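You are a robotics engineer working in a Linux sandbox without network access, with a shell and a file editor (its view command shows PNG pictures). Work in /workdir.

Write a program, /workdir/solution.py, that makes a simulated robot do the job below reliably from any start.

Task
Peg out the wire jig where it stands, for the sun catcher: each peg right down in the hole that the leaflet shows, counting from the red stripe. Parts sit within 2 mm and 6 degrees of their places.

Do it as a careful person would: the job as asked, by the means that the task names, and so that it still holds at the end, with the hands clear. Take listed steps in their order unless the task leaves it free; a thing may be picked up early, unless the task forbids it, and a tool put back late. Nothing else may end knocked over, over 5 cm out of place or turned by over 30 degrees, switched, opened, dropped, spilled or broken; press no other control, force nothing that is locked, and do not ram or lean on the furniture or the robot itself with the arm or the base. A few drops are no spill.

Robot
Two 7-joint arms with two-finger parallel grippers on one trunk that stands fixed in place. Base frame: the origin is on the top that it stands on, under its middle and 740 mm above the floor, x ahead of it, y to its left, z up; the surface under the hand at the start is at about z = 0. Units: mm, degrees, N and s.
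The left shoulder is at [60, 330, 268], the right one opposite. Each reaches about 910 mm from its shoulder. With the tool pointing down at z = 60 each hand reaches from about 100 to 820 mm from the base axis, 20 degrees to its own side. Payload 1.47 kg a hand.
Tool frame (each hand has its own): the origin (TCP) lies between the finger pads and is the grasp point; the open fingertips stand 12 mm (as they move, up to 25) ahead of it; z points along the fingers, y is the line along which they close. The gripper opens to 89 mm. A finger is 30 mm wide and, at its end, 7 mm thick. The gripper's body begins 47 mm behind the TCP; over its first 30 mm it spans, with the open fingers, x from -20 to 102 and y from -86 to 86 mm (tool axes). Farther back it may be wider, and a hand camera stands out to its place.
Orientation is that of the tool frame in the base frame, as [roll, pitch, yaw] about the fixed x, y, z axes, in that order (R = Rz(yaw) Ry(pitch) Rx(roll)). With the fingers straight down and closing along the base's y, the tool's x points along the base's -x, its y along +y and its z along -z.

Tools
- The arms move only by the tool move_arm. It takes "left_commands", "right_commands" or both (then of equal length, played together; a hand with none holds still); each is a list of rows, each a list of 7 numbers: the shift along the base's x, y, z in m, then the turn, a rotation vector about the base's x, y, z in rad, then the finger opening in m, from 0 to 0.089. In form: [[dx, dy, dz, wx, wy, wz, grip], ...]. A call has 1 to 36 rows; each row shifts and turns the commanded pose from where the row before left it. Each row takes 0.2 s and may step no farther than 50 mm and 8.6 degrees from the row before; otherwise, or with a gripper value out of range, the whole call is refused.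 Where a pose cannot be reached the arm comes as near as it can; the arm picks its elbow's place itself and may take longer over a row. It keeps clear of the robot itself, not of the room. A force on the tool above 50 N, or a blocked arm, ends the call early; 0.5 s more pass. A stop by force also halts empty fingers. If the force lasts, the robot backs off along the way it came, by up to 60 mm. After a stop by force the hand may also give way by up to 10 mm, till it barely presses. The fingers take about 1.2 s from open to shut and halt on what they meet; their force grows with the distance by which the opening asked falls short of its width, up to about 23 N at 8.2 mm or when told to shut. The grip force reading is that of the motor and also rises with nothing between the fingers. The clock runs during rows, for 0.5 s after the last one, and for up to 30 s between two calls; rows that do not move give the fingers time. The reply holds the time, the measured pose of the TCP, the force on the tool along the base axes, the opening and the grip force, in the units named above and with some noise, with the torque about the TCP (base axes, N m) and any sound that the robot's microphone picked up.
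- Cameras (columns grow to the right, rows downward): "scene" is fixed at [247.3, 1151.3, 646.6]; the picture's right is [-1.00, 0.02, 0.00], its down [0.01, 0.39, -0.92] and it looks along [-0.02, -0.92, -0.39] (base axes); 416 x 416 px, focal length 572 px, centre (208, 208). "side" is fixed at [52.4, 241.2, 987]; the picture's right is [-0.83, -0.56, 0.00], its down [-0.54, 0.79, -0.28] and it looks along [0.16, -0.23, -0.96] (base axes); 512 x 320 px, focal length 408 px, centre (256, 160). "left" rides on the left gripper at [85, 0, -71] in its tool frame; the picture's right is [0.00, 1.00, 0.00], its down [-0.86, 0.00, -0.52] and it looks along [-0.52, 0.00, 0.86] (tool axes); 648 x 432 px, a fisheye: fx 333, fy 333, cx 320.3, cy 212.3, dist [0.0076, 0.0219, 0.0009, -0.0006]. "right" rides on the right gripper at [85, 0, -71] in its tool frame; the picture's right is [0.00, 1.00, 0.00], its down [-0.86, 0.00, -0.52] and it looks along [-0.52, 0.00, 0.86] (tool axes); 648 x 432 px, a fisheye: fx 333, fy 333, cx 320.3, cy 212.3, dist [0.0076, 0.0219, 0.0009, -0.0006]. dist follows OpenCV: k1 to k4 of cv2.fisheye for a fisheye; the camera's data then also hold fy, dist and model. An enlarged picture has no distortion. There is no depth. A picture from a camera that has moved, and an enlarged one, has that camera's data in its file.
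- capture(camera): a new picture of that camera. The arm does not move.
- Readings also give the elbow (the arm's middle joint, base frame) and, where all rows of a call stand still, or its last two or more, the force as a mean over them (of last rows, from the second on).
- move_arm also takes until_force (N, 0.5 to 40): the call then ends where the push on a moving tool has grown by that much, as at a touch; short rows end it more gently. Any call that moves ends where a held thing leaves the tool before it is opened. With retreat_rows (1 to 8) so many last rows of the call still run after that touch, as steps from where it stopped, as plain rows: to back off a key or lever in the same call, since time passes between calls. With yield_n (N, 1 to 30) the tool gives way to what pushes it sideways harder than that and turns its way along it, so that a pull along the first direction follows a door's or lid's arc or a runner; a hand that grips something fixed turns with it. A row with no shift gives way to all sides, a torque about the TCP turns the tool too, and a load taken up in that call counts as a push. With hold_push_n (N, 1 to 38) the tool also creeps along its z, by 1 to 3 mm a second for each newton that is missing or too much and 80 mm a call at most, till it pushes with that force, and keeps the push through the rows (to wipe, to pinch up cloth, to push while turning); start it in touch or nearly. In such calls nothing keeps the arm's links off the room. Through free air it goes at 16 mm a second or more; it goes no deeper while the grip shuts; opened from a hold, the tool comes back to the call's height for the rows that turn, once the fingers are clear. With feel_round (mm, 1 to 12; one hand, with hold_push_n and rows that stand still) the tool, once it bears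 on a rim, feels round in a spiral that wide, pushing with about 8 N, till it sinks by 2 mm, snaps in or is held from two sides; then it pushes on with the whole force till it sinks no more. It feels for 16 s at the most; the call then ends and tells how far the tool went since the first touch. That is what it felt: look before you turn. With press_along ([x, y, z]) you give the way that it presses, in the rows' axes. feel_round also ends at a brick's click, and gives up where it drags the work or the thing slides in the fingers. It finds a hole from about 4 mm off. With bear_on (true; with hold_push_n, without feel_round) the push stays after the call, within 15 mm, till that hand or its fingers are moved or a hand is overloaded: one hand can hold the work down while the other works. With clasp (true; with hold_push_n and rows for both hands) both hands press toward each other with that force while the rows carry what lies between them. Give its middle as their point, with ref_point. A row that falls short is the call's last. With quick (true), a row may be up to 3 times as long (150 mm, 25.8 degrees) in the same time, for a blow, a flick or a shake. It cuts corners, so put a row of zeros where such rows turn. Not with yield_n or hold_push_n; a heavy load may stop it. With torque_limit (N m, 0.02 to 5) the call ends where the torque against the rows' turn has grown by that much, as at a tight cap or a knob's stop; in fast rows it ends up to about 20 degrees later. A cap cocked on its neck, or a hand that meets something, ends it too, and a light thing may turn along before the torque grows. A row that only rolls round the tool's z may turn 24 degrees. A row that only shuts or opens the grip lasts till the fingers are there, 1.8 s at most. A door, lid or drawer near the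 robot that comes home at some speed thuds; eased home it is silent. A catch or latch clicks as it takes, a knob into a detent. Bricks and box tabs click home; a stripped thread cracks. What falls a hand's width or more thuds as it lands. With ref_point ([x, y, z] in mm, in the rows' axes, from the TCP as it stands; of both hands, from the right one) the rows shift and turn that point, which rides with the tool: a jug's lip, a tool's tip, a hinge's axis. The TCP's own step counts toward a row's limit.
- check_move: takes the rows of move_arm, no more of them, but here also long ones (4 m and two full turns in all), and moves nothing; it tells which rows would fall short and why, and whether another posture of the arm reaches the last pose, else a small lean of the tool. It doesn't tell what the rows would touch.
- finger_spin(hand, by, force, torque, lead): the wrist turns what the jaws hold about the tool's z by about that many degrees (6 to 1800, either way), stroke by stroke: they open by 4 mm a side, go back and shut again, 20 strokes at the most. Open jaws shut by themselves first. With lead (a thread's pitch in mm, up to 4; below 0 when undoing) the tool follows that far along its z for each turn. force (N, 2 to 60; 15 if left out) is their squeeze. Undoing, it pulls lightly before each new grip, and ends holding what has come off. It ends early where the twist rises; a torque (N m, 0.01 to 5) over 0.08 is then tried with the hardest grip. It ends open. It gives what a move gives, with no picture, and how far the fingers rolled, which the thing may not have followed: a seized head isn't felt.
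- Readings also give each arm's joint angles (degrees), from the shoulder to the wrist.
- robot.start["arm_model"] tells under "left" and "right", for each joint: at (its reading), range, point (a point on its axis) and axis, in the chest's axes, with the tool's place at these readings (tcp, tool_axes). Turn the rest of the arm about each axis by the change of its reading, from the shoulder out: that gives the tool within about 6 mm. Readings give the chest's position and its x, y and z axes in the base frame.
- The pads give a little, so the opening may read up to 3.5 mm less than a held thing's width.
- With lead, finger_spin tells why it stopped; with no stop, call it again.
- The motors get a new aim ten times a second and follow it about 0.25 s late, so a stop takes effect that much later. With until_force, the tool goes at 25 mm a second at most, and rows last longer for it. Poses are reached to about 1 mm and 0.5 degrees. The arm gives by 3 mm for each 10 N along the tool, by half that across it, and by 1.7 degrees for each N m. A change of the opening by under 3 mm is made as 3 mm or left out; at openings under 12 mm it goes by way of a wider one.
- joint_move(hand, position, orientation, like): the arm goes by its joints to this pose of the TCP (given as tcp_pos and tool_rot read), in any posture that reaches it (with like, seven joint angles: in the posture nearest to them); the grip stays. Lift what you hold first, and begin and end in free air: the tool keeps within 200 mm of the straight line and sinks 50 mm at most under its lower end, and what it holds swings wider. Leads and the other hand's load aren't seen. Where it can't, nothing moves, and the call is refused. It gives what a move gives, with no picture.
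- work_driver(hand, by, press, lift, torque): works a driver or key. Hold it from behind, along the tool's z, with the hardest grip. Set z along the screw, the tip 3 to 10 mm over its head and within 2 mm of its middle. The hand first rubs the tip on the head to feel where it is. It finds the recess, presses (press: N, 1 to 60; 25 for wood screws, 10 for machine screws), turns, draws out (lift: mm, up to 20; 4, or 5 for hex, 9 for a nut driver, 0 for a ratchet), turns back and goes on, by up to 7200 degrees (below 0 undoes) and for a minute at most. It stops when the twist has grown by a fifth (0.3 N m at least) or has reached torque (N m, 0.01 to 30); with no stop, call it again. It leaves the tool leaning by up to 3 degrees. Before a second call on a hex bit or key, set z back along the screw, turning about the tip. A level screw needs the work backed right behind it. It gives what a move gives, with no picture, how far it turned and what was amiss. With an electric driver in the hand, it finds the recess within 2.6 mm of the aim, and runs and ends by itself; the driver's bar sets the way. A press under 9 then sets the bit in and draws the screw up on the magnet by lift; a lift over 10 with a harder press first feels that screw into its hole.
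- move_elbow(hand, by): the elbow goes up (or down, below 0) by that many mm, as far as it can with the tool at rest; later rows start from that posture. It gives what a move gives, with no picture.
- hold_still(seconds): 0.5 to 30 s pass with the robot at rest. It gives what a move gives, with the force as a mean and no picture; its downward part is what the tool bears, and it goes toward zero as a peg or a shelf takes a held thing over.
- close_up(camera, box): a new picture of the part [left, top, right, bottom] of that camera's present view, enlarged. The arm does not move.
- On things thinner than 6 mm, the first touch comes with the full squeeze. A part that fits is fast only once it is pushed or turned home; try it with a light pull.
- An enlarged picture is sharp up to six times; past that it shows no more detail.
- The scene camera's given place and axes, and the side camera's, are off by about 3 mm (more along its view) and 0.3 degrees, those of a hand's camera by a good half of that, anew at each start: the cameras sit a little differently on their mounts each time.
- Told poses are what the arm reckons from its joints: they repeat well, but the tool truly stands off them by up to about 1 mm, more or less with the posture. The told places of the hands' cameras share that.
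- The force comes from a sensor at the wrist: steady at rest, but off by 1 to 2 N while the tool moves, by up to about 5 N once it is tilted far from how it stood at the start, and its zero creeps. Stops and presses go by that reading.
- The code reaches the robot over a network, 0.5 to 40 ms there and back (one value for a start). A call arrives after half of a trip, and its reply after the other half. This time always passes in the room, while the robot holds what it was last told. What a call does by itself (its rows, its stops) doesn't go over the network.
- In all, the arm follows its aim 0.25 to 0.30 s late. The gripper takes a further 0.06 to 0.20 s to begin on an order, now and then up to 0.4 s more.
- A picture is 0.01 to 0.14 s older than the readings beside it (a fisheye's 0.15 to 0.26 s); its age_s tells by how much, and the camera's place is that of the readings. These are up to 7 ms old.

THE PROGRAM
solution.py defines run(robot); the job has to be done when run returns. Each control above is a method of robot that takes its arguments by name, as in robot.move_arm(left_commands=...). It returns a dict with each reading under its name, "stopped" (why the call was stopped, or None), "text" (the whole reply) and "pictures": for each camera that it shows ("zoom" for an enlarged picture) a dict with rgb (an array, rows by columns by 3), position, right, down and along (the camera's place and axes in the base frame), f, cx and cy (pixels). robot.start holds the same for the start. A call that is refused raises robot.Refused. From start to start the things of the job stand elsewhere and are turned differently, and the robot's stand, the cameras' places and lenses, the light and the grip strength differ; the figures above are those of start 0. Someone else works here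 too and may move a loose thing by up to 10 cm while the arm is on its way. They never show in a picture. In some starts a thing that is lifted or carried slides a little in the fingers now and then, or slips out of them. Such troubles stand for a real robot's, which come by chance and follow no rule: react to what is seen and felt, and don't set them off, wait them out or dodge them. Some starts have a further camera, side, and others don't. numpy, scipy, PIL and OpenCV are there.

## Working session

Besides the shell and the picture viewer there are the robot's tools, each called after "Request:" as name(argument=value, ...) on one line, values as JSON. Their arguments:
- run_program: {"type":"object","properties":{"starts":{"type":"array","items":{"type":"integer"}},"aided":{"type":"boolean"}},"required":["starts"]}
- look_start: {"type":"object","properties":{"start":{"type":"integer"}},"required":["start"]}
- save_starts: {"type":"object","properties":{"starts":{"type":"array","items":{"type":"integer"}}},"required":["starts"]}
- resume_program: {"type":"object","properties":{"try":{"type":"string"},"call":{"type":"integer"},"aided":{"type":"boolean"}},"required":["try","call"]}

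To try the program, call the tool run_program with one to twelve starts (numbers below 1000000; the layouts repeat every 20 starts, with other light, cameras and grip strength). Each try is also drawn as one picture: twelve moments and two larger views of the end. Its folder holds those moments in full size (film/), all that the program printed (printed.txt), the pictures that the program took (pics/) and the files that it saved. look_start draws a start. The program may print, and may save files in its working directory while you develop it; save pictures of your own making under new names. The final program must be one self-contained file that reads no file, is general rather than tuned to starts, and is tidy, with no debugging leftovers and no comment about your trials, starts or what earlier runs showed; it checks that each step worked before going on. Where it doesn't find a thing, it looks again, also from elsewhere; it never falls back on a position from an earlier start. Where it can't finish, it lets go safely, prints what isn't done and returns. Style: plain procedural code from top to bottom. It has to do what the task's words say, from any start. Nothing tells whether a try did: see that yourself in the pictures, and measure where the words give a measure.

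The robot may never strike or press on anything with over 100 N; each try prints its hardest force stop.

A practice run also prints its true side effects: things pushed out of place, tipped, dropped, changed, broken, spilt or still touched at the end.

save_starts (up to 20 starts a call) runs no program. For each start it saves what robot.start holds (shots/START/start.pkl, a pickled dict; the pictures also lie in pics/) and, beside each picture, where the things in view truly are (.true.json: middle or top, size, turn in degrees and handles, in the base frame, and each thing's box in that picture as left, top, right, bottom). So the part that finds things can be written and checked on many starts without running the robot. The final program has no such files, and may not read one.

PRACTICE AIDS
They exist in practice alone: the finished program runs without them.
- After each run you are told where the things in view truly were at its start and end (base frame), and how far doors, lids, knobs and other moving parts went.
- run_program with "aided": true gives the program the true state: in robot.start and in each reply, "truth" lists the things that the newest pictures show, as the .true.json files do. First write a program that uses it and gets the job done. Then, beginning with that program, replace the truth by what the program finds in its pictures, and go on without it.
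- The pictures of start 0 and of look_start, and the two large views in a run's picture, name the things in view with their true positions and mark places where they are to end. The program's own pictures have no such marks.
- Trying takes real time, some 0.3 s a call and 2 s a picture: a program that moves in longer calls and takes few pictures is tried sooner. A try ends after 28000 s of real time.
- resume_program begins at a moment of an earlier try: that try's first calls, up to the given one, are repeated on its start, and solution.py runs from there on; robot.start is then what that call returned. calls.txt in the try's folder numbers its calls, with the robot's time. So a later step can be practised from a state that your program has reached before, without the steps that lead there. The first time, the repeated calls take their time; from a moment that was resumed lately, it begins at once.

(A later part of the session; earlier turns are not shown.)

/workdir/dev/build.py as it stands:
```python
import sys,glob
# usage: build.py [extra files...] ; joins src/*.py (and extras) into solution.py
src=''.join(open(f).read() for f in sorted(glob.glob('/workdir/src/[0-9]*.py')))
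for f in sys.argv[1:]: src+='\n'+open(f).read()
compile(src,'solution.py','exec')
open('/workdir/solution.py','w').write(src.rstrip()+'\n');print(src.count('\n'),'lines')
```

```bash
cd /workdir && python dev/build.py dev/x_log.py && wc -l solution.py src/* && cat src/00_head* src/10_camera* src/20_jig*
```

```text
1441 lines
  1441 solution.py
    90 src/00_head.py
    53 src/10_camera.py
   124 src/20_jig.py
    54 src/30_leaflet.py
   191 src/40_pegs.py
   133 src/50_model.py
   132 src/60_move.py
   202 src/70_look.py
   250 src/80_handle.py
   154 src/90_run.py
  2824 total
"""Pegs out the wire jig as its leaflet shows. Units: mm, degrees, N; base frame unless noted."""
import itertools

import cv2
import numpy as np
from scipy import ndimage
from scipy.optimize import least_squares
from scipy.spatial import cKDTree
from scipy.spatial.transform import Rotation

# The kit. A peg is a dict: colour, centre (of its head) and axis (from the head to the pin).
RADIUS = {'blue': 12.0, 'red': 9.0, 'gold': 6.0}    # of the heads, in the order of the leaflet's steps
HEAD, PIN, PIN_RADIUS = 22.0, 12.0, 3.0
PITCH, HOLE_RADIUS, JIG_TOP = 19.0, 3.5, 27.0
NODES = np.array(list(itertools.product(range(-3, 4), repeat=2)), float)   # away from the stripe, leftward
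BLOCKS = [('jig', 0, 77, 77, JIG_TOP), ('board', 0, 100, 220, 11.0),       # with the board's two rails: offset to
          ('board', 145, 91, 15, 25.0), ('board', -145, 91, 15, 25.0)]     # the left, half depth, half width, top
LEAN, LEAFLET_WIDTH, LEAFLET_HEIGHT = 27.0, 420.0, 297.0

# The robot.
SIDE = {'left': 1, 'right': -1}
OTHER = {'left': 'right', 'right': 'left'}
PARKING = {'left': np.array([460, 520, 280.0]), 'right': np.array([480, -375, 260.0])}
GATE = {'left': np.array([340, 300, 270.0]), 'right': np.array([340, -300, 270.0])}    # on the way to parking
MEETING = np.array([280, 0, 200.0])     # where one hand passes a peg to the other
WIDE = 89.0         # the fingers' widest opening
HOVER = 110.0       # the TCP's height for carrying and for a close look
X, Y, UP = np.eye(3)

# Fitting a peg to pictures: the ways in which it may be moved, and the rating from which it counts as seen.
SHIFTS = [[*(3 * way), 0, 0, 0] for way in np.eye(3)]
TILTS = [[0, 0, 0, *(0.2 * way)] for way in np.eye(3)]
GOOD_FIT = 0.5

state = {}      # the newest readings
grips = {}      # per hand: the opening last asked for
held = {}       # per hand: the peg that it holds, in its tool frame
lenses = {}     # per hand: its camera's data, in its tool frame
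mounts = {}     # per hand: the measured error of its camera's told place and axes
scene = {}      # what has been seen: jig, board, leaflet, loose and seated pegs


class Trouble(Exception):
    """A step did not work."""


class NoWay(Trouble):
    """An arm cannot get to a pose; nothing has been touched."""


# ---------------------------------------------------------------- geometry

def unit(v):
    return v / np.linalg.norm(v, axis=-1, keepdims=True)


def turn(vector):
    return cv2.Rodrigues(np.array(vector, float))[0]


def rotvec(matrix):
    return Rotation.from_matrix(matrix).as_rotvec()


def heading(degrees):
    return np.array([np.cos(np.radians(degrees)), np.sin(np.radians(degrees)), 0.0])


def bearing(v):
    return np.degrees(np.arctan2(v[1], v[0]))


def angle_between(a, b):
    return np.degrees(np.arccos(np.clip(unit(a) @ unit(b), -1, 1)))


def frame(z, x):
    """Axes, as columns, with this z and with x as near to the given one as can be."""
    z = unit(z)
    x = unit(x - z * (x @ z))
    return np.column_stack([x, np.cross(z, x), z])


def at_height(point, z):
    return np.array([point[0], point[1], z], float)


def grid(xs, ys):
    return np.stack(np.meshgrid(xs, ys, indexing='ij'), -1)


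# ---------------------------------------------------------------- cameras

def camera_pose(view, mount=None):
    """The place and the axes (rows: right, down, along) of the camera that took a view."""
    mount = mounts[view['hand']] if mount is None else mount
    axes = np.array([view['right'], view['down'], view['along']])
    return view['position'] + mount[:3] @ axes, turn(np.radians(mount[3:])) @ axes


def project(view, points, mount=None):
    """The pixels (column, row) at which points lie in a view."""
    origin, axes = camera_pose(view, mount)
    local = (points - origin) @ axes.T
    if 'dist' in view:
        off_axis = np.maximum(np.linalg.norm(local[..., :2], axis=-1), 1e-9)
        theta = np.arctan2(off_axis, local[..., 2])
        scale = theta * np.polyval([*view['dist'][::-1], 1], np.minimum(theta, 1.4) ** 2) / off_axis
    else:
        scale = 1 / np.maximum(local[..., 2], 1)
    return local[..., :2] * scale[..., None] * [view['f'], view.get('fy', view['f'])] + principal_point(view)


def principal_point(view):
    return np.array([view['cx'], view['cy']]) - 0.5


def sight_line(view, pixel):
    """The camera's place and the direction in which it sees a pixel."""
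    origin, axes = camera_pose(view)
    flat = (pixel - principal_point(view)) / [view['f'], view.get('fy', view['f'])]
    if 'dist' in view:
        theta = bent = max(np.linalg.norm(flat), 1e-9)
        for _ in range(6):
            theta = bent / np.polyval([*view['dist'][::-1], 1], theta ** 2)
        flat = flat * np.tan(theta) / bent
    return origin, unit(np.append(flat, 1) @ axes)


def sample(image, pixels):
    """An image's values at an array (rows by columns by 2) of pixels; zero outside it."""
    return cv2.remap(image, pixels.astype(np.float32), None, cv2.INTER_LINEAR)


def in_picture(view, pixels, margin=2):
    size = np.array(view['rgb'].shape[1::-1])
    return np.all((pixels >= margin) & (pixels <= size - 1 - margin), axis=-1)


def log_colours(view, blur):
    if ('log', blur) not in view:
        view['log', blur] = np.log(cv2.GaussianBlur(view['rgb'].astype(np.float32), (0, 0), blur) + 8)
    return view['log', blur]

# ---------------------------------------------------------------- the jig

def dark_dots(view, origin, plane, half, radius, contrast):
    """The middles of the round dark spots on a plane (two axes, as rows), in the plane's own axes."""
    grey = log_colours(view, 0.6).mean(axis=2)
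    step = radius / 4
    spots = grid(np.arange(-half[0], half[0], step), np.arange(-half[1], half[1], step))
    flat = ndimage.gaussian_filter(sample(grey, project(view, origin + spots @ plane)), 1.2)
    around = [np.roll(flat, np.rint(7 * heading(a)[:2]).astype(int), (0, 1)) for a in np.arange(22.5, 360, 45)]
    depth = np.min(around, axis=0) - flat
    peaks = spots[(depth > contrast) & (depth == ndimage.maximum_filter(depth, 9))]
    ways = np.array([heading(a)[:2] for a in np.arange(7.5, 360, 15)])
    radii = radius * np.linspace(0.4, 1.6, 25)
    dots = []
    for dot in peaks:
        for _ in range(2):
            spokes = sample(np.exp(grey), project(view, origin + (dot + ways[:, None] * radii[:, None]) @ plane))
            rise = np.maximum(np.diff(spokes, axis=1), 0) ** 3 + 1e-9
            rim = rise @ (radii[1:] + radii[:-1]) / 2 / rise.sum(axis=1)
            shift = 2 * rim @ ways / len(ways)
            dot = dot + shift
        if np.std(rim - ways @ shift) < 0.1 * radius:
            dots.append(dot)
    return np.reshape(dots, (-1, 2))


def lattices(dots, pitches):
    """Each 7 by 7 lattice among dots, the fullest first: its nodes' count, its middle and its two steps."""
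    found = []
    tree = cKDTree(dots)
    for seed in dots if len(dots) > 20 else []:
        way = dots[tree.query(seed, 2)[1][1]] - seed
        if not pitches[0] < np.linalg.norm(way) < pitches[1]:
            continue
        layout = np.array([seed, way, [-way[1], way[0]]])
        for reach in (1.5, 2.5, 4.5, 6.5):
            exact = (dots - layout[0]) @ np.linalg.pinv(layout[1:])
            nodes = np.rint(exact)
            on = (np.abs(exact - nodes).max(axis=1) < 0.15) & (np.abs(nodes).max(axis=1) < reach)
            layout = np.linalg.lstsq(np.column_stack([np.ones(on.sum()), nodes[on]]), dots[on], rcond=None)[0]
        counts = [np.sum(np.abs(nodes[on] - middle).max(axis=1) <= 3) for middle in NODES]
        found.append((max(counts), layout[0] + NODES[np.argmax(counts)] @ layout[1:], layout[1:]))
    return sorted(found, key=lambda lattice: -lattice[0])


def count_from_stripe(view, middle, steps):
    """A lattice's two steps in space, turned so that the first leads away from its red stripe; or None."""
    colours = log_colours(view, 0.6)
    redness = colours[..., 0] - colours[..., 1:].max(axis=2)
    turned = [np.linalg.matrix_power(np.array([[0, 1], [-1, 0]]), k) @ steps for k in range(4)]
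    stripe = grid([-3.75], np.linspace(-2.8, 2.8, 15))
    scores = [np.median(sample(redness, project(view, middle + stripe @ way))) for way in turned]
    return turned[np.argmax(scores)] if max(scores) > 0.25 else None


def jig_point(offsets, jig=None):
    """Points of the jig's top from their offsets: away from the stripe and to the left."""
    x, y, yaw, top = scene['jig'] if jig is None else jig
    return np.array([x, y, top]) + offsets @ np.array([heading(yaw), heading(yaw + 90)])


def offsets_on(thing, point):
    """How far a point lies ahead and to the left of the middle of the jig or the board."""
    x, y, yaw, _ = scene[thing]
    return np.array([heading(yaw), heading(yaw + 90)]) @ (point - [x, y, 0])


def ground(point, margin=0):
    """The height of the bench, board, rail or jig under a point or within a margin of it."""
    return max([0.0] + [top for thing, middle, depth, width, top in BLOCKS
                        if np.all(np.abs(offsets_on(thing, point) - [0, middle]) < [depth + margin, width + margin])])


def search_jig(view):
    """The jig's pose (x, y, yaw, top), if its holes and its stripe show in this view."""
    origin, plane = at_height(view['position'], JIG_TOP), np.array([X, Y])
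    for count, middle, steps in lattices(dark_dots(view, origin, plane, (320, 320), HOLE_RADIUS, 0.3), (17, 21)):
        middle, steps = origin + middle @ plane, steps @ plane
        if count >= 30 and np.abs(np.linalg.svd(steps)[1] - PITCH).max() < 0.6:
            steps = count_from_stripe(view, middle, steps)
            if steps is not None:
                return np.array([middle[0], middle[1], bearing(steps[0]), JIG_TOP])
    return None


def holes_in(view, jig):
    """The holes that show near where this pose of the jig puts them: their offsets and their pixels."""
    origin, plane = jig_point(np.zeros(2), jig), np.array([heading(jig[2]), heading(jig[2] + 90)])
    dots = dark_dots(view, origin, plane, (74, 74), HOLE_RADIUS, 0.25)
    offsets = np.clip(np.rint(dots / PITCH), -3, 3) * PITCH
    near = np.linalg.norm(dots - offsets, axis=1) < 6
    return offsets[near], project(view, origin + dots[near] @ plane)


def hole_errors(view, holes, jig, mount=None):
    """How far off the holes are seen, in about mm."""
    points = jig_point(holes[0], jig)
    scale = np.linalg.norm(points - view['position'], axis=1, keepdims=True) / view['f']
    return ((project(view, points, mount) - holes[1]) * scale).ravel()


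def fit_mount(views, jig):
    """The camera's mount error and the jig's pose that explain a hand's views of the jig best."""
    holes = [holes_in(view, jig) for view in views]
    if sum(len(offsets) >= 20 for offsets, _ in holes) < 3:
        return None

    def errors(p):
        seen = [hole_errors(view, found, np.append(p[6:], JIG_TOP), p[:6]) for view, found in zip(views, holes)]
        return np.concatenate([*seen, 0.1 * p[:3], 0.6 * p[3:6]])

    best = least_squares(errors, np.append(np.zeros(6), jig[:3]), loss='soft_l1', f_scale=0.3).x
    return best[:6], np.append(best[6:], JIG_TOP)


def track_jig(view, jig):
    """The jig's pose, measured anew near the given one; None if too few holes show there."""
    holes = holes_in(view, jig)
    if len(holes[0]) < 10:
        return None
    fit = least_squares(lambda p: hole_errors(view, holes, p), jig, loss='soft_l1', f_scale=0.3)
    return fit.x if np.median(np.abs(fit.fun)) < 0.3 and abs(fit.x[3] - JIG_TOP) < 4 else None
```

```bash
cd /workdir && cat src/30_leaflet* src/40_pegs* src/50_model*
```

```text
# ---------------------------------------------------------------- the leaflet

def search_leaflet(views):
    """The middle of the leaflet's foot, where wood gives way to paper, and the way it leans; or None."""
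    start = at_height(scene['jig'], 0)
    best = (0.3, None, None)
    colours = [log_colours(view, 0.8) for view in views]
    for yaw in np.arange(-24, 24.1, 1.5):
        spots = start + grid(np.arange(104, 330, 2.0), np.arange(-480, 481, 8.0)) @ [heading(yaw), heading(yaw + 90)]
        steps = []
        for view, colour in zip(views, colours):
            seen = sample(colour, project(view, spots))
            wood = seen[..., 0] - seen[..., 2]
            lit = np.minimum(seen[:-4, :, 1], seen[4:, :, 1]) > 4.3
            steps.append(np.clip((wood[:-4] - wood[4:]) / 0.15, 0, 1) * lit)
        score = ndimage.uniform_filter(np.max(steps, axis=0) - 0.15, (3, int(LEAFLET_WIDTH / 8)), mode='constant')
        row, column = np.unravel_index(score.argmax(), score.shape)
        if score.max() > best[0]:
            best = (score.max(), spots[row, column], yaw)
    return None if best[1] is None else dict(foot=best[1], yaw=best[2])


def leaflet_axes():
    """Up the leaflet's face, and leftward along it."""
    yaw, lean = scene['leaflet']['yaw'], np.radians(LEAN)
    return np.array([np.sin(lean) * heading(yaw) + np.cos(lean) * UP, heading(yaw + 90)])


def plan_panel():
    """The middle of the leaflet's last panel, the one that shows the jig from above."""
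    return scene['leaflet']['foot'] + np.array([0.22 * LEAFLET_HEIGHT, -LEAFLET_WIDTH / 3]) @ leaflet_axes()


def read_panel(view):
    """The pegs that the panel shows, as a sorted list of (colour, row, column) from its middle hole; or None."""
    origin, plane = plan_panel(), leaflet_axes()
    for count, middle, steps in lattices(dark_dots(view, origin, plane, (85, 95), 2.7, 0.2), (11, 18)):
        longer, shorter = np.linalg.svd(steps)[1]
        if count < 30 or shorter < 0.9 * longer or np.linalg.norm(middle) > 50:
            continue
        middle = origin + middle @ plane
        steps = count_from_stripe(view, middle, steps @ plane)
        if steps is None:
            continue
        discs = NODES[:, None] + grid(*2 * [np.linspace(-0.25, 0.25, 7)]).reshape(-1, 2)
        pixels = project(view, middle + discs @ steps)
        shares = np.array([sample(tint(view, colour), pixels).mean(axis=1) for colour in RADIUS])
        pegs = [(list(RADIUS)[shares[:, k].argmax()], int(row), int(column))
                for k, (row, column) in enumerate(NODES) if shares[:, k].max() > 0.25]
        if count + len(pegs) >= len(NODES):
            return sorted(pegs)
    return None


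# ---------------------------------------------------------------- seeing pegs

def tint(view, colour):
    """For each pixel, from 0 to 1: whether it has a peg's colour rather than wood's, the mat's or steel's."""
    if colour not in view:
        red, green, blue = np.moveaxis(log_colours(view, 0.6 if 'dist' in view else 1.2), 2, 0)
        warm, yellow = red - green, green - blue
        margin = {'blue': np.minimum(-yellow - 0.09, blue - red - 0.2),
                  'red': warm - 0.28 - 0.6 * np.maximum(yellow, 0),
                  'gold': np.minimum(yellow - np.maximum(0.48, 0.3 + 1.15 * warm), warm + 0.12)}[colour]
        view[colour] = np.clip(0.5 + margin / 0.2, 0, 1)
    return view[colour]


def patches(view, colour):
    """The convex hulls, in pixels, of a colour's patches."""
    size = 3 if 'dist' in view else 7
    mask = cv2.morphologyEx((tint(view, colour) > 0.5).astype(np.uint8), cv2.MORPH_CLOSE, np.ones((3, 3)))
    cv2.fillPoly(mask, cv2.findContours(mask, cv2.RETR_EXTERNAL, cv2.CHAIN_APPROX_SIMPLE)[0], 1)
    mask = cv2.morphologyEx(mask, cv2.MORPH_OPEN, np.ones((size, size)))
    return [cv2.convexHull(c) for c in cv2.findContours(mask, cv2.RETR_EXTERNAL, cv2.CHAIN_APPROX_SIMPLE)[0]]


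def sightings(view, colour):
    """The sight lines to the patches that are of about a peg's size and could lie on the bench."""
    lines = []
    for hull in patches(view, colour):
        moments = cv2.moments(hull)
        if moments['m00'] < 8 or not in_picture(view, hull[:, 0]).all():
            continue
        origin, way = sight_line(view, np.array([moments['m10'], moments['m01']]) / moments['m00'])
        if way[2] < -0.35:
            scale = (25 - origin[2]) / way[2] / view['f']
            fullness = moments['m00'] * scale ** 2 / (2 * RADIUS[colour] * HEAD)
            if 0.15 < fullness < 2.6 and 2 * cv2.minEnclosingCircle(hull)[1] * scale < 55:
                lines.append((origin, way))
    return lines


def crossing(lines):
    """The point nearest to several sight lines, and the most by which one misses it."""
    across = [np.eye(3) - np.outer(way, way) for _, way in lines]
    point = np.linalg.solve(sum(across) + 1e-9 * np.eye(3), sum(a @ o for a, (o, _) in zip(across, lines)))
    return point, max(np.linalg.norm(a @ (point - o)) for a, (o, _) in zip(across, lines))


def spot_heads(views, colour):
    """The places on the bench where at least two views agree on a head, the best attested first."""
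    lines = [(k, line) for k, view in enumerate(views) for line in sightings(view, colour)]
    groups = []
    for (i, a), (j, b) in itertools.combinations(lines, 2):
        point, miss = crossing([a, b])
        if i != j and miss < 4 and -4 < point[2] < 52 and angle_between(a[1], b[1]) > 6:
            group = [n for n, (_, (o, way)) in enumerate(lines) if np.linalg.norm(np.cross(point - o, way)) < 5]
            groups.append((-len(group), miss, group))
    heads, used = [], set()
    for _, _, group in sorted(groups):
        group = [n for n in group if n not in used]
        if len({lines[n][0] for n in group}) >= 2:
            used.update(group)
            point = crossing([lines[n][1] for n in group])[0]
            if -4 < point[2] < 52 and all(np.linalg.norm(point - head) > 11 for head in heads):
                heads.append(point)
    return heads


def cylinder(centre, axis, radius, length, rings=None):
    """Points around a cylinder: on its chamfered ends or, with rings, evenly along it."""
    ends = [(radius - 0.6, length / 2), (radius, length / 2 - 0.6)]
    levels = [(r, s * z) for r, z in ends for s in (-1, 1)]
    if rings:
        levels = [(radius, z) for z in np.linspace(-length / 2, length / 2, rings)]
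    angles = np.radians(np.arange(0, 360, 12))
    local = [np.column_stack([r * np.cos(angles), r * np.sin(angles), np.full(len(angles), z)]) for r, z in levels]
    return centre + np.concatenate(local) @ frame(axis, np.roll(np.abs(axis), 1) * [1, -2, 3]).T


def outline(view, points, count=56):
    """Evenly spread points on the outline of a convex body, and the step in pixels of 1 mm outward."""
    pixels = project(view, points)
    hull = cv2.convexHull(pixels.astype(np.float32), clockwise=False, returnPoints=False)[:, 0]
    hull = np.append(hull, hull[0])
    sides = np.diff(pixels[hull], axis=0)
    run = np.append(0, np.cumsum(np.linalg.norm(sides, axis=1)))
    stations = (np.arange(count) + 0.5) * run[-1] / count
    side = np.searchsorted(run, stations) - 1
    share = ((stations - run[side]) / (run[side + 1] - run[side]))[:, None]
    on = points[hull[side]] * (1 - share) + points[hull[side + 1]] * share
    depth = (on - view['position']) @ view['along']
    return on, unit(sides[side] @ [[0, -1], [1, 0]]) * view['f'] / depth[:, None]


def edges_near(view, colour, points, outward, reach, sharpness, fading):
    """For the points of a line: how many mm outward of each an edge is seen, and how clearly (0 to 1).

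    An edge counts by any sharp change and by the fading of a peg's colour, in the shares given.
    """
    offsets = np.linspace(-reach - 0.5, reach + 0.5, int(20 * reach) + 11)
    pixels = project(view, points)[:, None] + outward[:, None] * offsets[:, None]
    change, tinge = (10 * ndimage.gaussian_filter1d(sample(image, pixels), 2, axis=1, order=1, mode='nearest')
                     for image in (log_colours(view, 1.2), tint(view, colour)))
    strength = sharpness * np.minimum(2 * np.linalg.norm(change, axis=2), 3) + fading * np.maximum(-tinge, 0)
    if not fading:
        strength = ndimage.gaussian_filter(strength, (1, 3), mode='nearest')
    best = np.arange(len(points)), np.argmax(strength * np.exp(-0.5 * (offsets / reach) ** 2), axis=1)
    return points, outward, offsets[best[1]], np.clip(strength[best] - 0.2, 0, 1) * in_picture(view, pixels[best], 6)


def outline_edges(view, peg, reach):
    """The edges along a head's outline; from afar only its colour can be trusted."""
    points, outward = outline(view, cylinder(peg['centre'], peg['axis'], RADIUS[peg['colour']], HEAD))
    return edges_near(view, peg['colour'], points, outward, reach, *((1, 0.5) if reach <= 2 else (0, 1)))


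def rim_edges(view, peg, reach):
    """The edges along the rim that parts the end of a head from its side."""
    toward = view['position'] - peg['centre']
    axes = frame(peg['axis'] * np.copysign(1, toward @ peg['axis']), toward)
    ring = [(RADIUS[peg['colour']] - 0.3) * heading(a) + (HEAD / 2 - 0.3) * UP for a in range(-64, 65, 8)]
    points = peg['centre'] + ring @ axes.T
    outward = unit(np.gradient(project(view, points), axis=0) @ [[0, -1], [1, 0]])
    return edges_near(view, peg['colour'], points, outward * view['f'] / abs(toward @ view['along']), reach, 1, 0)


def rated(views, peg):
    """The peg with its 'fit' (0 to 1) by outline and colour, and a 'score' that also weighs its rim."""
    def agreement(edges):
        return np.mean([clear * (np.abs(offsets) <= 0.6) for *_, offsets, clear in (edges(v, peg, 1.2) for v in views)])

    inside = cylinder(peg['centre'], peg['axis'], 0.6 * RADIUS[peg['colour']], HEAD, 7)[None]
    coloured = np.mean([sample(tint(view, peg['colour']), project(view, inside)) for view in views])
    fit = agreement(outline_edges) * min(1, coloured / 0.4)
    return dict(peg, fit=fit, score=fit + 0.5 * agreement(rim_edges))


def fit_head(views, peg, freedoms, reaches=(8, 8, 6, 4, 3, 2, 1.5, 1, 1)):
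    """The peg, moved till its head lies on the edges seen, and rated.

    Each freedom is a shift and a turn, six numbers, of the size that is to be expected. Two more unknowns
    for each view allow for a shiny head that shows its colour on less than its whole width.
    """
    freedoms = np.array(freedoms, float)
    count = len(freedoms) + 2 * len(views)
    for reach in reaches:
        rows, wanted = [0.5 * np.eye(count)], [np.zeros(count)]
        for (k, view), edges in itertools.product(enumerate(views), (outline_edges, rim_edges)[:1 + (reach <= 4)]):
            on, outward, offsets, clear = edges(view, peg, reach)
            moved = on + 0.01 * (freedoms[:, None, :3] + np.cross(freedoms[:, None, 3:], on - peg['centre']))
            slopes = 100 * ((project(view, moved) - project(view, on)) * outward).sum(2) / (outward ** 2).sum(1)
            slack = np.zeros((len(views), 2, len(on)))
            if edges is outline_edges:
                slack[k, 0], slack[k, 1] = 0.3, 0.6 * (np.abs((on - peg['centre']) @ peg['axis']) < HEAD / 2 - 1)
            weight = np.sqrt(clear / (1 + (2.5 * offsets / reach) ** 2)) * (1 if edges is outline_edges else 0.6)
            rows.append((np.vstack([slopes, *slack]) * weight).T)
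            wanted.append(offsets * weight)
        move = np.linalg.lstsq(np.concatenate(rows), np.concatenate(wanted), rcond=None)[0][:len(freedoms)] @ freedoms
        peg = dict(peg, centre=peg['centre'] + move[:3], axis=turn(move[3:]) @ peg['axis'])
    return rated(views, peg)


def pin_contrast(view, peg, end):
    """How clearly a pin shows at one end (1 or -1, along the axis) of a head."""
    tip = peg['centre'] + end * peg['axis'] * (HEAD / 2 + PIN - 3)
    on, outward = outline(view, cylinder(tip, peg['axis'], PIN_RADIUS, 6))
    outer = end * (on - tip) @ peg['axis'] > -2
    pixels, outward = project(view, on[outer]), outward[outer]
    profiles = sample(log_colours(view, 1.5), pixels[:, None] + outward[:, None] * np.linspace(-1.5, 1.2, 10)[:, None])
    return np.quantile(np.linalg.norm(np.ptp(profiles, axis=1), axis=1), 0.25)


def fit_loose_peg(views, colour, near):
    """The peg of this colour that enlarged views show at about this place, or None."""
    guesses = [dict(colour=colour, centre=near, axis=axis) for axis in (-UP, *map(heading, range(0, 180, 30)))]
    peg = max((fit_head(views, guess, SHIFTS + TILTS) for guess in guesses), key=lambda seen: seen['score'])
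    if peg['fit'] < GOOD_FIT:
        return None
    if peg['axis'][2] > 0:
        peg['axis'] = -peg['axis']
    if angle_between(peg['axis'], -UP) < 7:
        peg = fit_head(views, dict(peg, axis=-UP), SHIFTS, (1.5, 1, 1))
    elif angle_between(peg['axis'], -UP) > 83:
        peg = fit_head(views, dict(peg, axis=heading(bearing(peg['axis']))), SHIFTS + TILTS[2:], (1.5, 1, 1))
    below, above = (np.mean([pin_contrast(view, peg, end) for view in views]) for end in (1, -1))
    if peg['axis'][2] > -0.8:
        pin_up = above > below
    else:
        on_its_head = peg['centre'][2] - HEAD / 2 - ground(peg['centre'], 2) < PIN / 2
        pin_up = on_its_head and (above > 0.5 or peg['centre'][2] < HEAD / 2 + PIN / 2)
    return dict(peg, axis=-peg['axis'] if pin_up else peg['axis'])


# ---------------------------------------------------------------- the arm and the room it needs

def pose(hand):
    """The TCP's place and the tool's axes, as columns."""
    axes = Rotation.from_euler('xyz', state[hand + '_tool_rot'], degrees=True).as_matrix()
    return np.array(state[hand + '_tcp_pos'], float), axes


def joints(hand):
    return np.array(state[hand + '_joint angles'], float)


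def down(azimuth, lean=0):
    """The tool's axes with the fingers down and the camera on this side; a lean above 0 raises the camera."""
    return frame(-UP, heading(azimuth)) @ turn(np.radians(lean) * Y)


def chain(hand, angles):
    """For these joint angles: the TCP, the tool's axes, and a point and the axis of each joint."""
    model = state['arm_model'][hand]
    axes, origin = np.array(state['chest axes']).T, np.array(state['chest position'], float)
    pivots, hinges = [], []
    for zero, point, hinge, angle in zip(model['at'], model['point'], model['axis'], angles):
        pivots.append(origin + axes @ point)
        hinges.append(unit(axes @ hinge))
        axes = turn(hinges[-1] * np.radians(angle - zero)) @ axes
        origin = pivots[-1] - axes @ point
    return origin + axes @ model['tcp'], axes @ np.transpose(model['tool_axes']), np.array(pivots), np.array(hinges)


def shoulder(hand):
    return at_height(state['arm_model'][hand]['point'][0], state['chest position'][2])


def solve(hand, position, axes, seed):
    """The joint angles for a pose, found from a seed whose third angle they keep; or None."""
    angles, free = np.array(seed, float), [0, 1, 3, 4, 5, 6]
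    for _ in range(40):
        tcp, tool, pivots, hinges = chain(hand, angles)
        error = np.append(position - tcp, 200 * rotvec(axes @ tool.T))
        if np.linalg.norm(error) < 0.3:
            return angles
        slopes = np.hstack([np.cross(hinges, tcp - pivots), 200 * hinges])[free].T
        step = np.degrees(np.linalg.solve(slopes.T @ slopes + 25 * np.eye(6), slopes.T @ error))
        angles[free] += step * min(1, 20 / np.abs(step).max())
    return None


def posture(hand, position, axes, twist=0):
    """Joint angles for a pose, clear of their limits, the upper arm twisted by this much; or None."""
    side = SIDE[hand]
    swing = -side * bearing(position - 200 * axes[:, 2] - shoulder(hand))
    seed = [swing - twist, 0, twist, 140, 0, 40, swing + side * bearing(axes[:, 0])]
    angles = solve(hand, position, axes, seed if axes[2, 2] < -0.5 else [swing, -20, 0, 165, 90, 90, -150])
    if angles is None:
        return None
    angles[6] = (angles[6] + 180) % 360 - 180
    low, high = np.transpose(state['arm_model'][hand]['range'])
    elbow = chain(hand, angles)[2][3]
    return angles if np.all((angles > low + 7) & (angles < high - 7)) and elbow[1] > elbow_limit() else None


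def elbow_limit():
    """How far to the right an elbow may go: the bench ends at a wall there."""
    return scene['jig'][1] - 495 if 'jig' in scene else shoulder('right')[1] - 100


def fingertip(width):
    """How far the fingertips stand ahead of the TCP at an opening."""
    return np.sqrt(55 ** 2 - (width / 2 - 9) ** 2) - 30


def clearance(position, axes, width, points):
    """How far a hand that comes along its z to this pose keeps from some points; a gap ahead counts double."""
    half, tip = width / 2, fingertip(width)
    boxes = [(-15, 15, half + 7, tip), (-10, 10, half + 15, tip - 9), (-16, 16, half + 20, tip - 34),
             (-16, 16, half + 35, tip - 46), (-20, 20, min(half + 52, 86), tip - 57),
             (-20, 104, 25, -47), (-45, 45, 50, -77)]       # pads, links, camera and wrist: x from, to, y, front
    x, y, z = ((points - position) @ axes).T
    gaps = [np.maximum(np.maximum(least - x, x - most), 0) ** 2 + np.maximum(np.abs(y) - side, 0) ** 2
            + 4 * np.maximum(z - front, 0) ** 2 for least, most, side, front in boxes]
    return np.sqrt(np.min(gaps, initial=1e6))


def tall_things():
    """Points on the leaflet, on the trunk and its clamp, and on the arms' columns."""
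    posts = [(np.zeros(3), 50, 300), (58 * X, 32, 85)] + [(shoulder(hand), 55, 330) for hand in SIDE]
    points = [cylinder(at_height(foot, top / 2), UP, radius, top, int(top / 15)) for foot, radius, top in posts]
    if 'leaflet' in scene:
        face = grid(np.linspace(0, LEAFLET_HEIGHT, 31), np.linspace(-0.53, 0.53, 45) * LEAFLET_WIDTH)
        points.append(scene['leaflet']['foot'] + face.reshape(-1, 2) @ leaflet_axes())
    return np.concatenate(points)


def low_things(near, but=None):
    """Points on the board, the jig, the rails and the pegs around a place, but for one peg."""
    points = []
    for thing, middle, depth, width, top in BLOCKS:
        offsets = grid(np.linspace(-depth, depth, depth), middle + np.linspace(-width, width, width))
        points.append(jig_point(offsets.reshape(-1, 2), [*scene[thing][:3], top]))
    for peg in scene['loose'] + scene['seated']:
        if peg is not but:
            points.append(cylinder(peg['centre'], peg['axis'], RADIUS[peg['colour']], HEAD, 12))
            points.append(cylinder(peg['centre'] + peg['axis'] * (HEAD + PIN) / 2, peg['axis'], PIN_RADIUS, PIN, 7))
    points = np.concatenate(points)
    return points[np.linalg.norm((points - near)[:, :2], axis=1) < 70]


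def reachable(hand, position, axes, width, margin=12):
    return clearance(position, axes, width, tall_things()) > margin and posture(hand, position, axes) is not None


def hops(hand, start, end, depth=3):
    """Postures from one to another, so close that turning the joints evenly keeps the TCP on a straight line."""
    straight = (chain(hand, start)[0] + chain(hand, end)[0]) / 2
    curved, axes = chain(hand, (start + end) / 2)[:2]
    middle = solve(hand, straight, axes, (start + end) / 2) if depth else None
    if middle is None or np.linalg.norm(curved - straight) < 12 or middle[3] > 176:
        return [end]
    return hops(hand, start, middle, depth - 1) + hops(hand, middle, end, depth - 1)


def way_is_free(hand, postures):
    """Whether the hand keeps off the tall things, and the elbow off the wall, from posture to posture."""
    things, width = tall_things(), state[hand + '_gripper_width']
    for start, end in zip(postures, postures[1:]):
        for share in np.linspace(0, 1, 2 + int(np.abs(end - start).max() / 6))[1:]:
            tcp, axes, pivots, _ = chain(hand, start + share * (end - start))
            if clearance(tcp, axes, width, things) < 8 or pivots[3][1] < elbow_limit() - 15:
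                return False
    return True
```

```bash
cd /workdir && cat src/60_move* src/70_look*
```

```text
# ---------------------------------------------------------------- moving

def note(reply):
    state.update(reply)
    return reply


def rows_to(hand, position, axes=None, step=20):
    """Rows that lead straight from the present pose to another."""
    here, tool = pose(hand)
    way, twist = position - here, np.zeros(3) if axes is None else rotvec(axes @ tool.T)
    count = int(max(1, np.ceil(np.linalg.norm(way) / step), np.ceil(np.degrees(np.linalg.norm(twist)) / 6)))
    return [[*map(float, way / count / 1000), *map(float, twist / count), grips[hand] / 1000]] * count


def still_rows(hand, count):
    return [[0.0] * 6 + [grips[hand] / 1000]] * count


def play(robot, hand, rows, **options):
    """Plays rows with one hand; returns why they were stopped, or None."""
    for first in range(0, len(rows), 36):
        if note(robot.move_arm(**{hand + '_commands': rows[first:first + 36]}, **options))['stopped']:
            break
    return state['stopped']


def glide(robot, hand, position, axes=None, step=20):
    """Moves a hand in a straight line through free air."""
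    for tolerance in (1.5, 3):
        if play(robot, hand, rows_to(hand, position, axes, step)):
            break
        if np.linalg.norm(pose(hand)[0] - position) < tolerance:
            return
    raise Trouble(f'the {hand} hand did not get to {np.round(position)} ({state["stopped"] or "it fell short"})')


def in_reach(robot, hand, position, axes=None):
    """Whether the robot itself finds a straight move in reach."""
    return 'fall short' not in robot.check_move(**{hand + '_commands': rows_to(hand, position, axes, 40)})['text']


def set_grip(robot, hand, width):
    """Opens or shuts the fingers and waits for them; returns the opening that they come to."""
    grips[hand] = float(width)
    play(robot, hand, still_rows(hand, 3))
    return state[hand + '_gripper_width']


def over_jig(height):
    return at_height(scene['jig'], height)


def swing(robot, hand, position, axes, angles):
    """Takes an arm by its joints to a pose, in the posture given."""
    orientation = Rotation.from_matrix(axes @ turn(1e-3 * Y)).as_euler('xyz', degrees=True)
    try:
        note(robot.joint_move(hand=hand, position=[*map(float, position)], orientation=[*map(float, orientation)],
                              like=[*map(float, angles)]))
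    except robot.Refused as refusal:
        raise NoWay(f'the {hand} arm cannot go to {np.round(position)}: {refusal}') from None
    if state['stopped']:
        raise Trouble(f'the {hand} arm was stopped on its way: {state["stopped"]}')


def travel(robot, hand, position, axes, twist=0):
    """Takes a hand to a pose in free air: straight or, where something is in the way, by way of the jig."""
    start, goal = joints(hand), posture(hand, position, axes, twist)
    if goal is None:
        raise NoWay(f'{np.round(position)} is out of the {hand} arm\'s reach')
    routes = [[goal]]
    if 'jig' in scene:
        height = max(pose(hand)[0][2], position[2])
        for hub in (over_jig(height), over_jig(height + 70)):
            angles = next(filter(lambda q: q is not None, (posture(hand, hub, down(a)) for a in (0, 90))), None)
            if angles is not None:
                routes.append([np.append(angles[:6], start[6]), np.append(angles[:6], goal[6]), goal])
    for route in routes:
        way = [angles for a, b in zip([start] + route, route) for angles in hops(hand, a, b)]
        if way_is_free(hand, [start] + way):
            for angles in way[:-1]:
                swing(robot, hand, *chain(hand, angles)[:2], angles)
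            swing(robot, hand, position, axes, goal)
            return
    raise NoWay(f'the {hand} hand has no free way to {np.round(position)}')


def wrist_at(hand, position, roll):
    """The axes of a hand that points down at a place, its last joint at this angle."""
    return down(bearing(position - shoulder(hand)) + SIDE[hand] * roll)


def travel_to_any(robot, hand, poses):
    """Takes a hand to the first of some poses that it can get to; returns that pose's number."""
    for number, (position, axes) in enumerate(poses[:12]):
        try:
            travel(robot, hand, position, axes)
            return number
        except NoWay:
            continue
    raise NoWay(f'the {hand} hand cannot get to where it is needed')


def is_parked(hand):
    return np.linalg.norm(pose(hand)[0] - PARKING[hand]) < 10


def park(robot, hand):
    """Takes a hand up and out to its own side, the bulge of its shoulder turned away from the work."""
    if not is_parked(hand):
        travel(robot, hand, GATE[hand], wrist_at(hand, GATE[hand], -120))
        travel(robot, hand, PARKING[hand], wrist_at(hand, PARKING[hand], -120), -52)


def unpark(robot, hand):
    if is_parked(hand):
        travel(robot, hand, GATE[hand], wrist_at(hand, GATE[hand], -120))


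def take_turn(robot, hand):
    """Leaves the bench to one hand."""
    park(robot, OTHER[hand])
    unpark(robot, hand)
    scene['hand'] = hand


def wrist_turn(hand, position, axes):
    """About how far the last joint has to turn for a pose."""
    roll = SIDE[hand] * (bearing(axes[:, 0]) - bearing(position - shoulder(hand)))
    return abs((roll + 180) % 360 - 180 - joints(hand)[6])


# ---------------------------------------------------------------- looking

def lens_of(hand, picture):
    """A hand camera's data, in the tool frame."""
    position, axes = pose(hand)
    lens = dict(picture, hand=hand, position=(picture['position'] - position) @ axes)
    return dict(lens, **{name: picture[name] @ axes for name in ('right', 'down', 'along')})


def look(robot, hand, target=None, half=None):
    """A view by a hand's camera: the whole picture, or an enlarged one that shows so much around a target."""
    note(robot.hold_still(seconds=0.5))
    if target is None:
        return dict(note(robot.capture(camera=hand))['pictures'][hand], hand=hand)
    position, axes = pose(hand)
    lens, local = lenses[hand], (target - position) @ axes
    size = np.array(lens['rgb'].shape[1::-1])
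    reach = min(lens['f'] * np.arctan(half / np.linalg.norm(local - lens['position'])), size.min() / 2)
    middle = np.clip(project(lens, local), reach, size - reach)
    box = [int(edge) for edge in (*(middle - reach), *(middle + reach))]
    return dict(note(robot.close_up(camera=hand, box=box))['pictures']['zoom'], hand=hand)


def look_from(robot, hand, position, azimuth, target=None, half=None):
    """A view from a place, with the camera as near to this side as can be; None if the hand cannot get there."""
    poses = [(position, down(azimuth + off)) for off in (0, 15, -15, 30, -30, 50, -50)]
    try:
        travel_to_any(robot, hand, [p for p in poses if reachable(hand, *p, WIDE)])
    except NoWay:
        return None
    return look(robot, hand, target, half)


def locate_jig(robot, hand):
    """Searches the bench for the jig."""
    set_grip(robot, hand, WIDE)
    for x, y, azimuth in ((210, -30, 180), (150, -60, 165), (270, 20, 180), (230, 60, 120), (260, -90, -120)):
        view = look_from(robot, hand, np.array([x, y, 270.0]), azimuth)
        jig = None if view is None else search_jig(view)
        if jig is not None:
            scene['jig'] = jig
            return
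    raise Trouble('the jig was not found')


def calibrate(robot, hand):
    """Measures how a hand's camera sits on its mount, by looking at the jig from several sides."""
    views = []
    for height, rolls in ((150, (-130, -10, 110)), (180, (150, 50, -70))):
        for roll in rolls:
            azimuth = bearing(wrist_at(hand, over_jig(height), roll)[:, 0])
            view = look_from(robot, hand, over_jig(height), azimuth, over_jig(JIG_TOP), 85)
            views += [] if view is None else [view]
        fit = fit_mount(views, scene['jig'])
        if fit is not None:
            mounts[hand], scene['jig'] = fit
            return
        locate_jig(robot, hand)
        views = []
    raise Trouble(f'the {hand} camera does not see the jig\'s holes')


def could_be_loose(point):
    """Whether a place is on the bench around the board, and neither the leaflet's nor a seated peg's."""
    ahead, left = offsets_on('board', point)
    yaw = scene['leaflet']['yaw']
    behind, beside = (point - scene['leaflet']['foot']) @ np.array([heading(yaw), heading(yaw + 90)]).T
    return (abs(ahead) < 300 and abs(left) < 430 and (behind < 0 or abs(beside) > LEAFLET_WIDTH / 2)
            and all(np.linalg.norm(point - peg['centre']) > 11 for peg in scene['seated']))


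def survey(robot):
    """Looks over the bench, from other places each time, for the leaflet and the loose pegs."""
    hand = scene['hand']
    set_grip(robot, hand, WIDE)
    scene['surveys'] += 1
    shift = 35 * heading(137 * scene['surveys']) if scene['surveys'] > 1 else 0
    places = [(-60, -80, 180), (-60, 80, 180), (10, -70, 90), (10, 70, -90)]
    places.sort(key=lambda place: wrist_turn(hand, over_jig(0), down(place[2])))
    views = [look_from(robot, hand, over_jig(270) + [x, y, 0] + shift, azimuth) for x, y, azimuth in places]
    views = [view for view in views if view is not None]
    leaflet = search_leaflet(views) if views else None
    if leaflet is not None:
        scene['leaflet'] = leaflet
    if 'leaflet' not in scene:
        raise Trouble('the leaflet was not found')
    scene['loose'] = [dict(colour=colour, centre=head, axis=-UP)
                      for colour in RADIUS for head in spot_heads(views, colour) if could_be_loose(head)]


def read_leaflet(robot):
    """The pegs that the leaflet asks for, once two looks at it agree."""
    hand, readings = scene['hand'], []
    for before, beside, height in ((60, 0, 220), (80, 20, 200), (50, -15, 250), (100, 40, 180), (70, 30, 280)):
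        yaw = scene['leaflet']['yaw']
        position = at_height(plan_panel() - before * heading(yaw) + beside * heading(yaw + 90), height)
        view = look_from(robot, hand, position, yaw + 180, plan_panel(), 95)
        reading = None if view is None else read_panel(view)
        if reading and reading in readings:
            return reading
        readings.append(reading)
    raise Trouble('the leaflet could not be read')


def hover_poses(hand, point):
    """The poses for a close look at a place: upright ones first, and those that need little turning."""
    poses = []
    for lean, azimuth in itertools.product((0, -15), range(0, 360, 20)):
        axes = down(azimuth, lean)
        position = point + axes[:, 2] * (HOVER - point[2]) / axes[2, 2]
        if clearance(position, axes, WIDE, tall_things()) > 14:
            poses.append((wrist_turn(hand, position, axes) - 30 * lean, position, axes))
    poses.sort(key=lambda option: option[0])
    return list(itertools.islice(((p, a) for _, p, a in poses if posture(hand, p, a) is not None), 16))


def inspect(robot, peg):
    """Looks closely from two sides at a peg and at all that is near it; returns the peg as it truly stands."""
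    place = peg['centre']
    hands = sorted(SIDE, key=lambda hand: (len(hover_poses(hand, place)) < 6, hand != scene['hand']))
    scene['loose'] = [other for other in scene['loose'] if other is not peg]
    for hand in hands:
        poses = hover_poses(hand, place)
        if len(poses) < 2:
            continue
        take_turn(robot, hand)
        set_grip(robot, hand, WIDE)
        try:
            first = poses[travel_to_any(robot, hand, poses)][1]
            views = [look(robot, hand, place, 70)]
            apart = [(angle_between(axes[:, 0], first[:, 0]), position, axes) for position, axes in poses]
            apart.sort(key=lambda option: abs(option[0] - 80))
            travel_to_any(robot, hand, [option[1:] for option in apart if option[0] > 30])
            views.append(look(robot, hand, place, 70))
            break
        except NoWay:
            continue
    else:
        raise Trouble(f'no hand gets to the {peg["colour"]} peg at {np.round(place)}')
    near = [other for other in scene['loose'] if np.linalg.norm(other['centre'] - place) < 45]
    guesses = [(colour, head) for colour in RADIUS for head in spot_heads(views, colour)]
    found = []
    for colour, guess in guesses + [(other['colour'], other['centre']) for other in [peg] + near]:
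        if could_be_loose(guess) and all(np.linalg.norm(guess - seen['centre']) > 11 for seen in found):
            seen = fit_loose_peg(views, colour, guess)
            if seen and could_be_loose(seen['centre']) and is_apart(seen, found, 11):
                found.append(seen)
    scene['loose'] = found + [other for other in scene['loose']
                              if np.linalg.norm(other['centre'] - place) >= 45 and is_apart(other, found, 18)]
    found = [seen for seen in found if seen['colour'] == peg['colour']]
    if not found:
        raise Trouble(f'there is no {peg["colour"]} peg at {np.round(place)}')
    return min(found, key=lambda seen: np.linalg.norm(seen['centre'] - place))


def is_apart(peg, others, distance):
    return all(np.linalg.norm(peg['centre'] - other['centre']) > distance
               for other in others if other['colour'] == peg['colour'])


def in_base(hand, peg):
    """A peg that is given in a hand's tool frame, in the base frame."""
    position, axes = pose(hand)
    return dict(peg, centre=position + axes @ peg['centre'], axis=axes @ peg['axis'])


def in_tool(hand, peg):
    """A peg between a hand's shut pads, in the tool frame."""
    position, axes = pose(hand)
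    return dict(peg, centre=(peg['centre'] - position) @ axes * [1, 0, 1], axis=unit(peg['axis'] @ axes * [1, 0, 1]))


def pitch_of(peg):
    """The angle from the tool's z toward its x at which a held peg's pin points."""
    return np.degrees(np.arctan2(peg['axis'][0], peg['axis'][2]))


def is_holding(hand):
    return hand in held and abs(state[hand + '_gripper_width'] - 2 * RADIUS[held[hand]['colour']]) < 3.5


def check_hold(robot, hand, slides=(UP,), helper=None):
    """Looks how the held peg sits between the fingers now; returns the view of the hand's own camera.

    One camera cannot tell how far off the peg is, so it has to be told along which tool axis the peg may have slid.
    """
    peg, axes = in_base(hand, held[hand]), pose(hand)[1]
    views = [look(robot, camera, peg['centre'], 42) for camera in (hand, helper) if camera]
    if not is_holding(hand):
        raise Trouble(f'the {peg["colour"]} peg is not between the {hand} pads')
    across = axes[:, 1]
    shifts = [[*way, 0, 0, 0] for way in (across, *(3 * axes @ slide for slide in slides))]
    guesses = (dict(peg, axis=turn(np.radians(pitch) * across) @ peg['axis']) for pitch in (0, -20, 20, -45, 45))
    seen = max((fit_head(views, guess, shifts + [[0, 0, 0, *(0.2 * across)]]) for guess in guesses),
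               key=lambda found: found['score'] - angle_between(found['axis'], peg['axis']) / 300)
    if seen['fit'] < GOOD_FIT:
        raise Trouble(f'the {peg["colour"]} peg is not seen between the {hand} pads')
    if angle_between(seen['axis'], peg['axis']) < 3 + 4 / len(views):
        seen = fit_head(views, dict(seen, axis=peg['axis']), shifts, (1.5, 1, 1))
    held[hand] = in_tool(hand, seen)
    return views[0]
```

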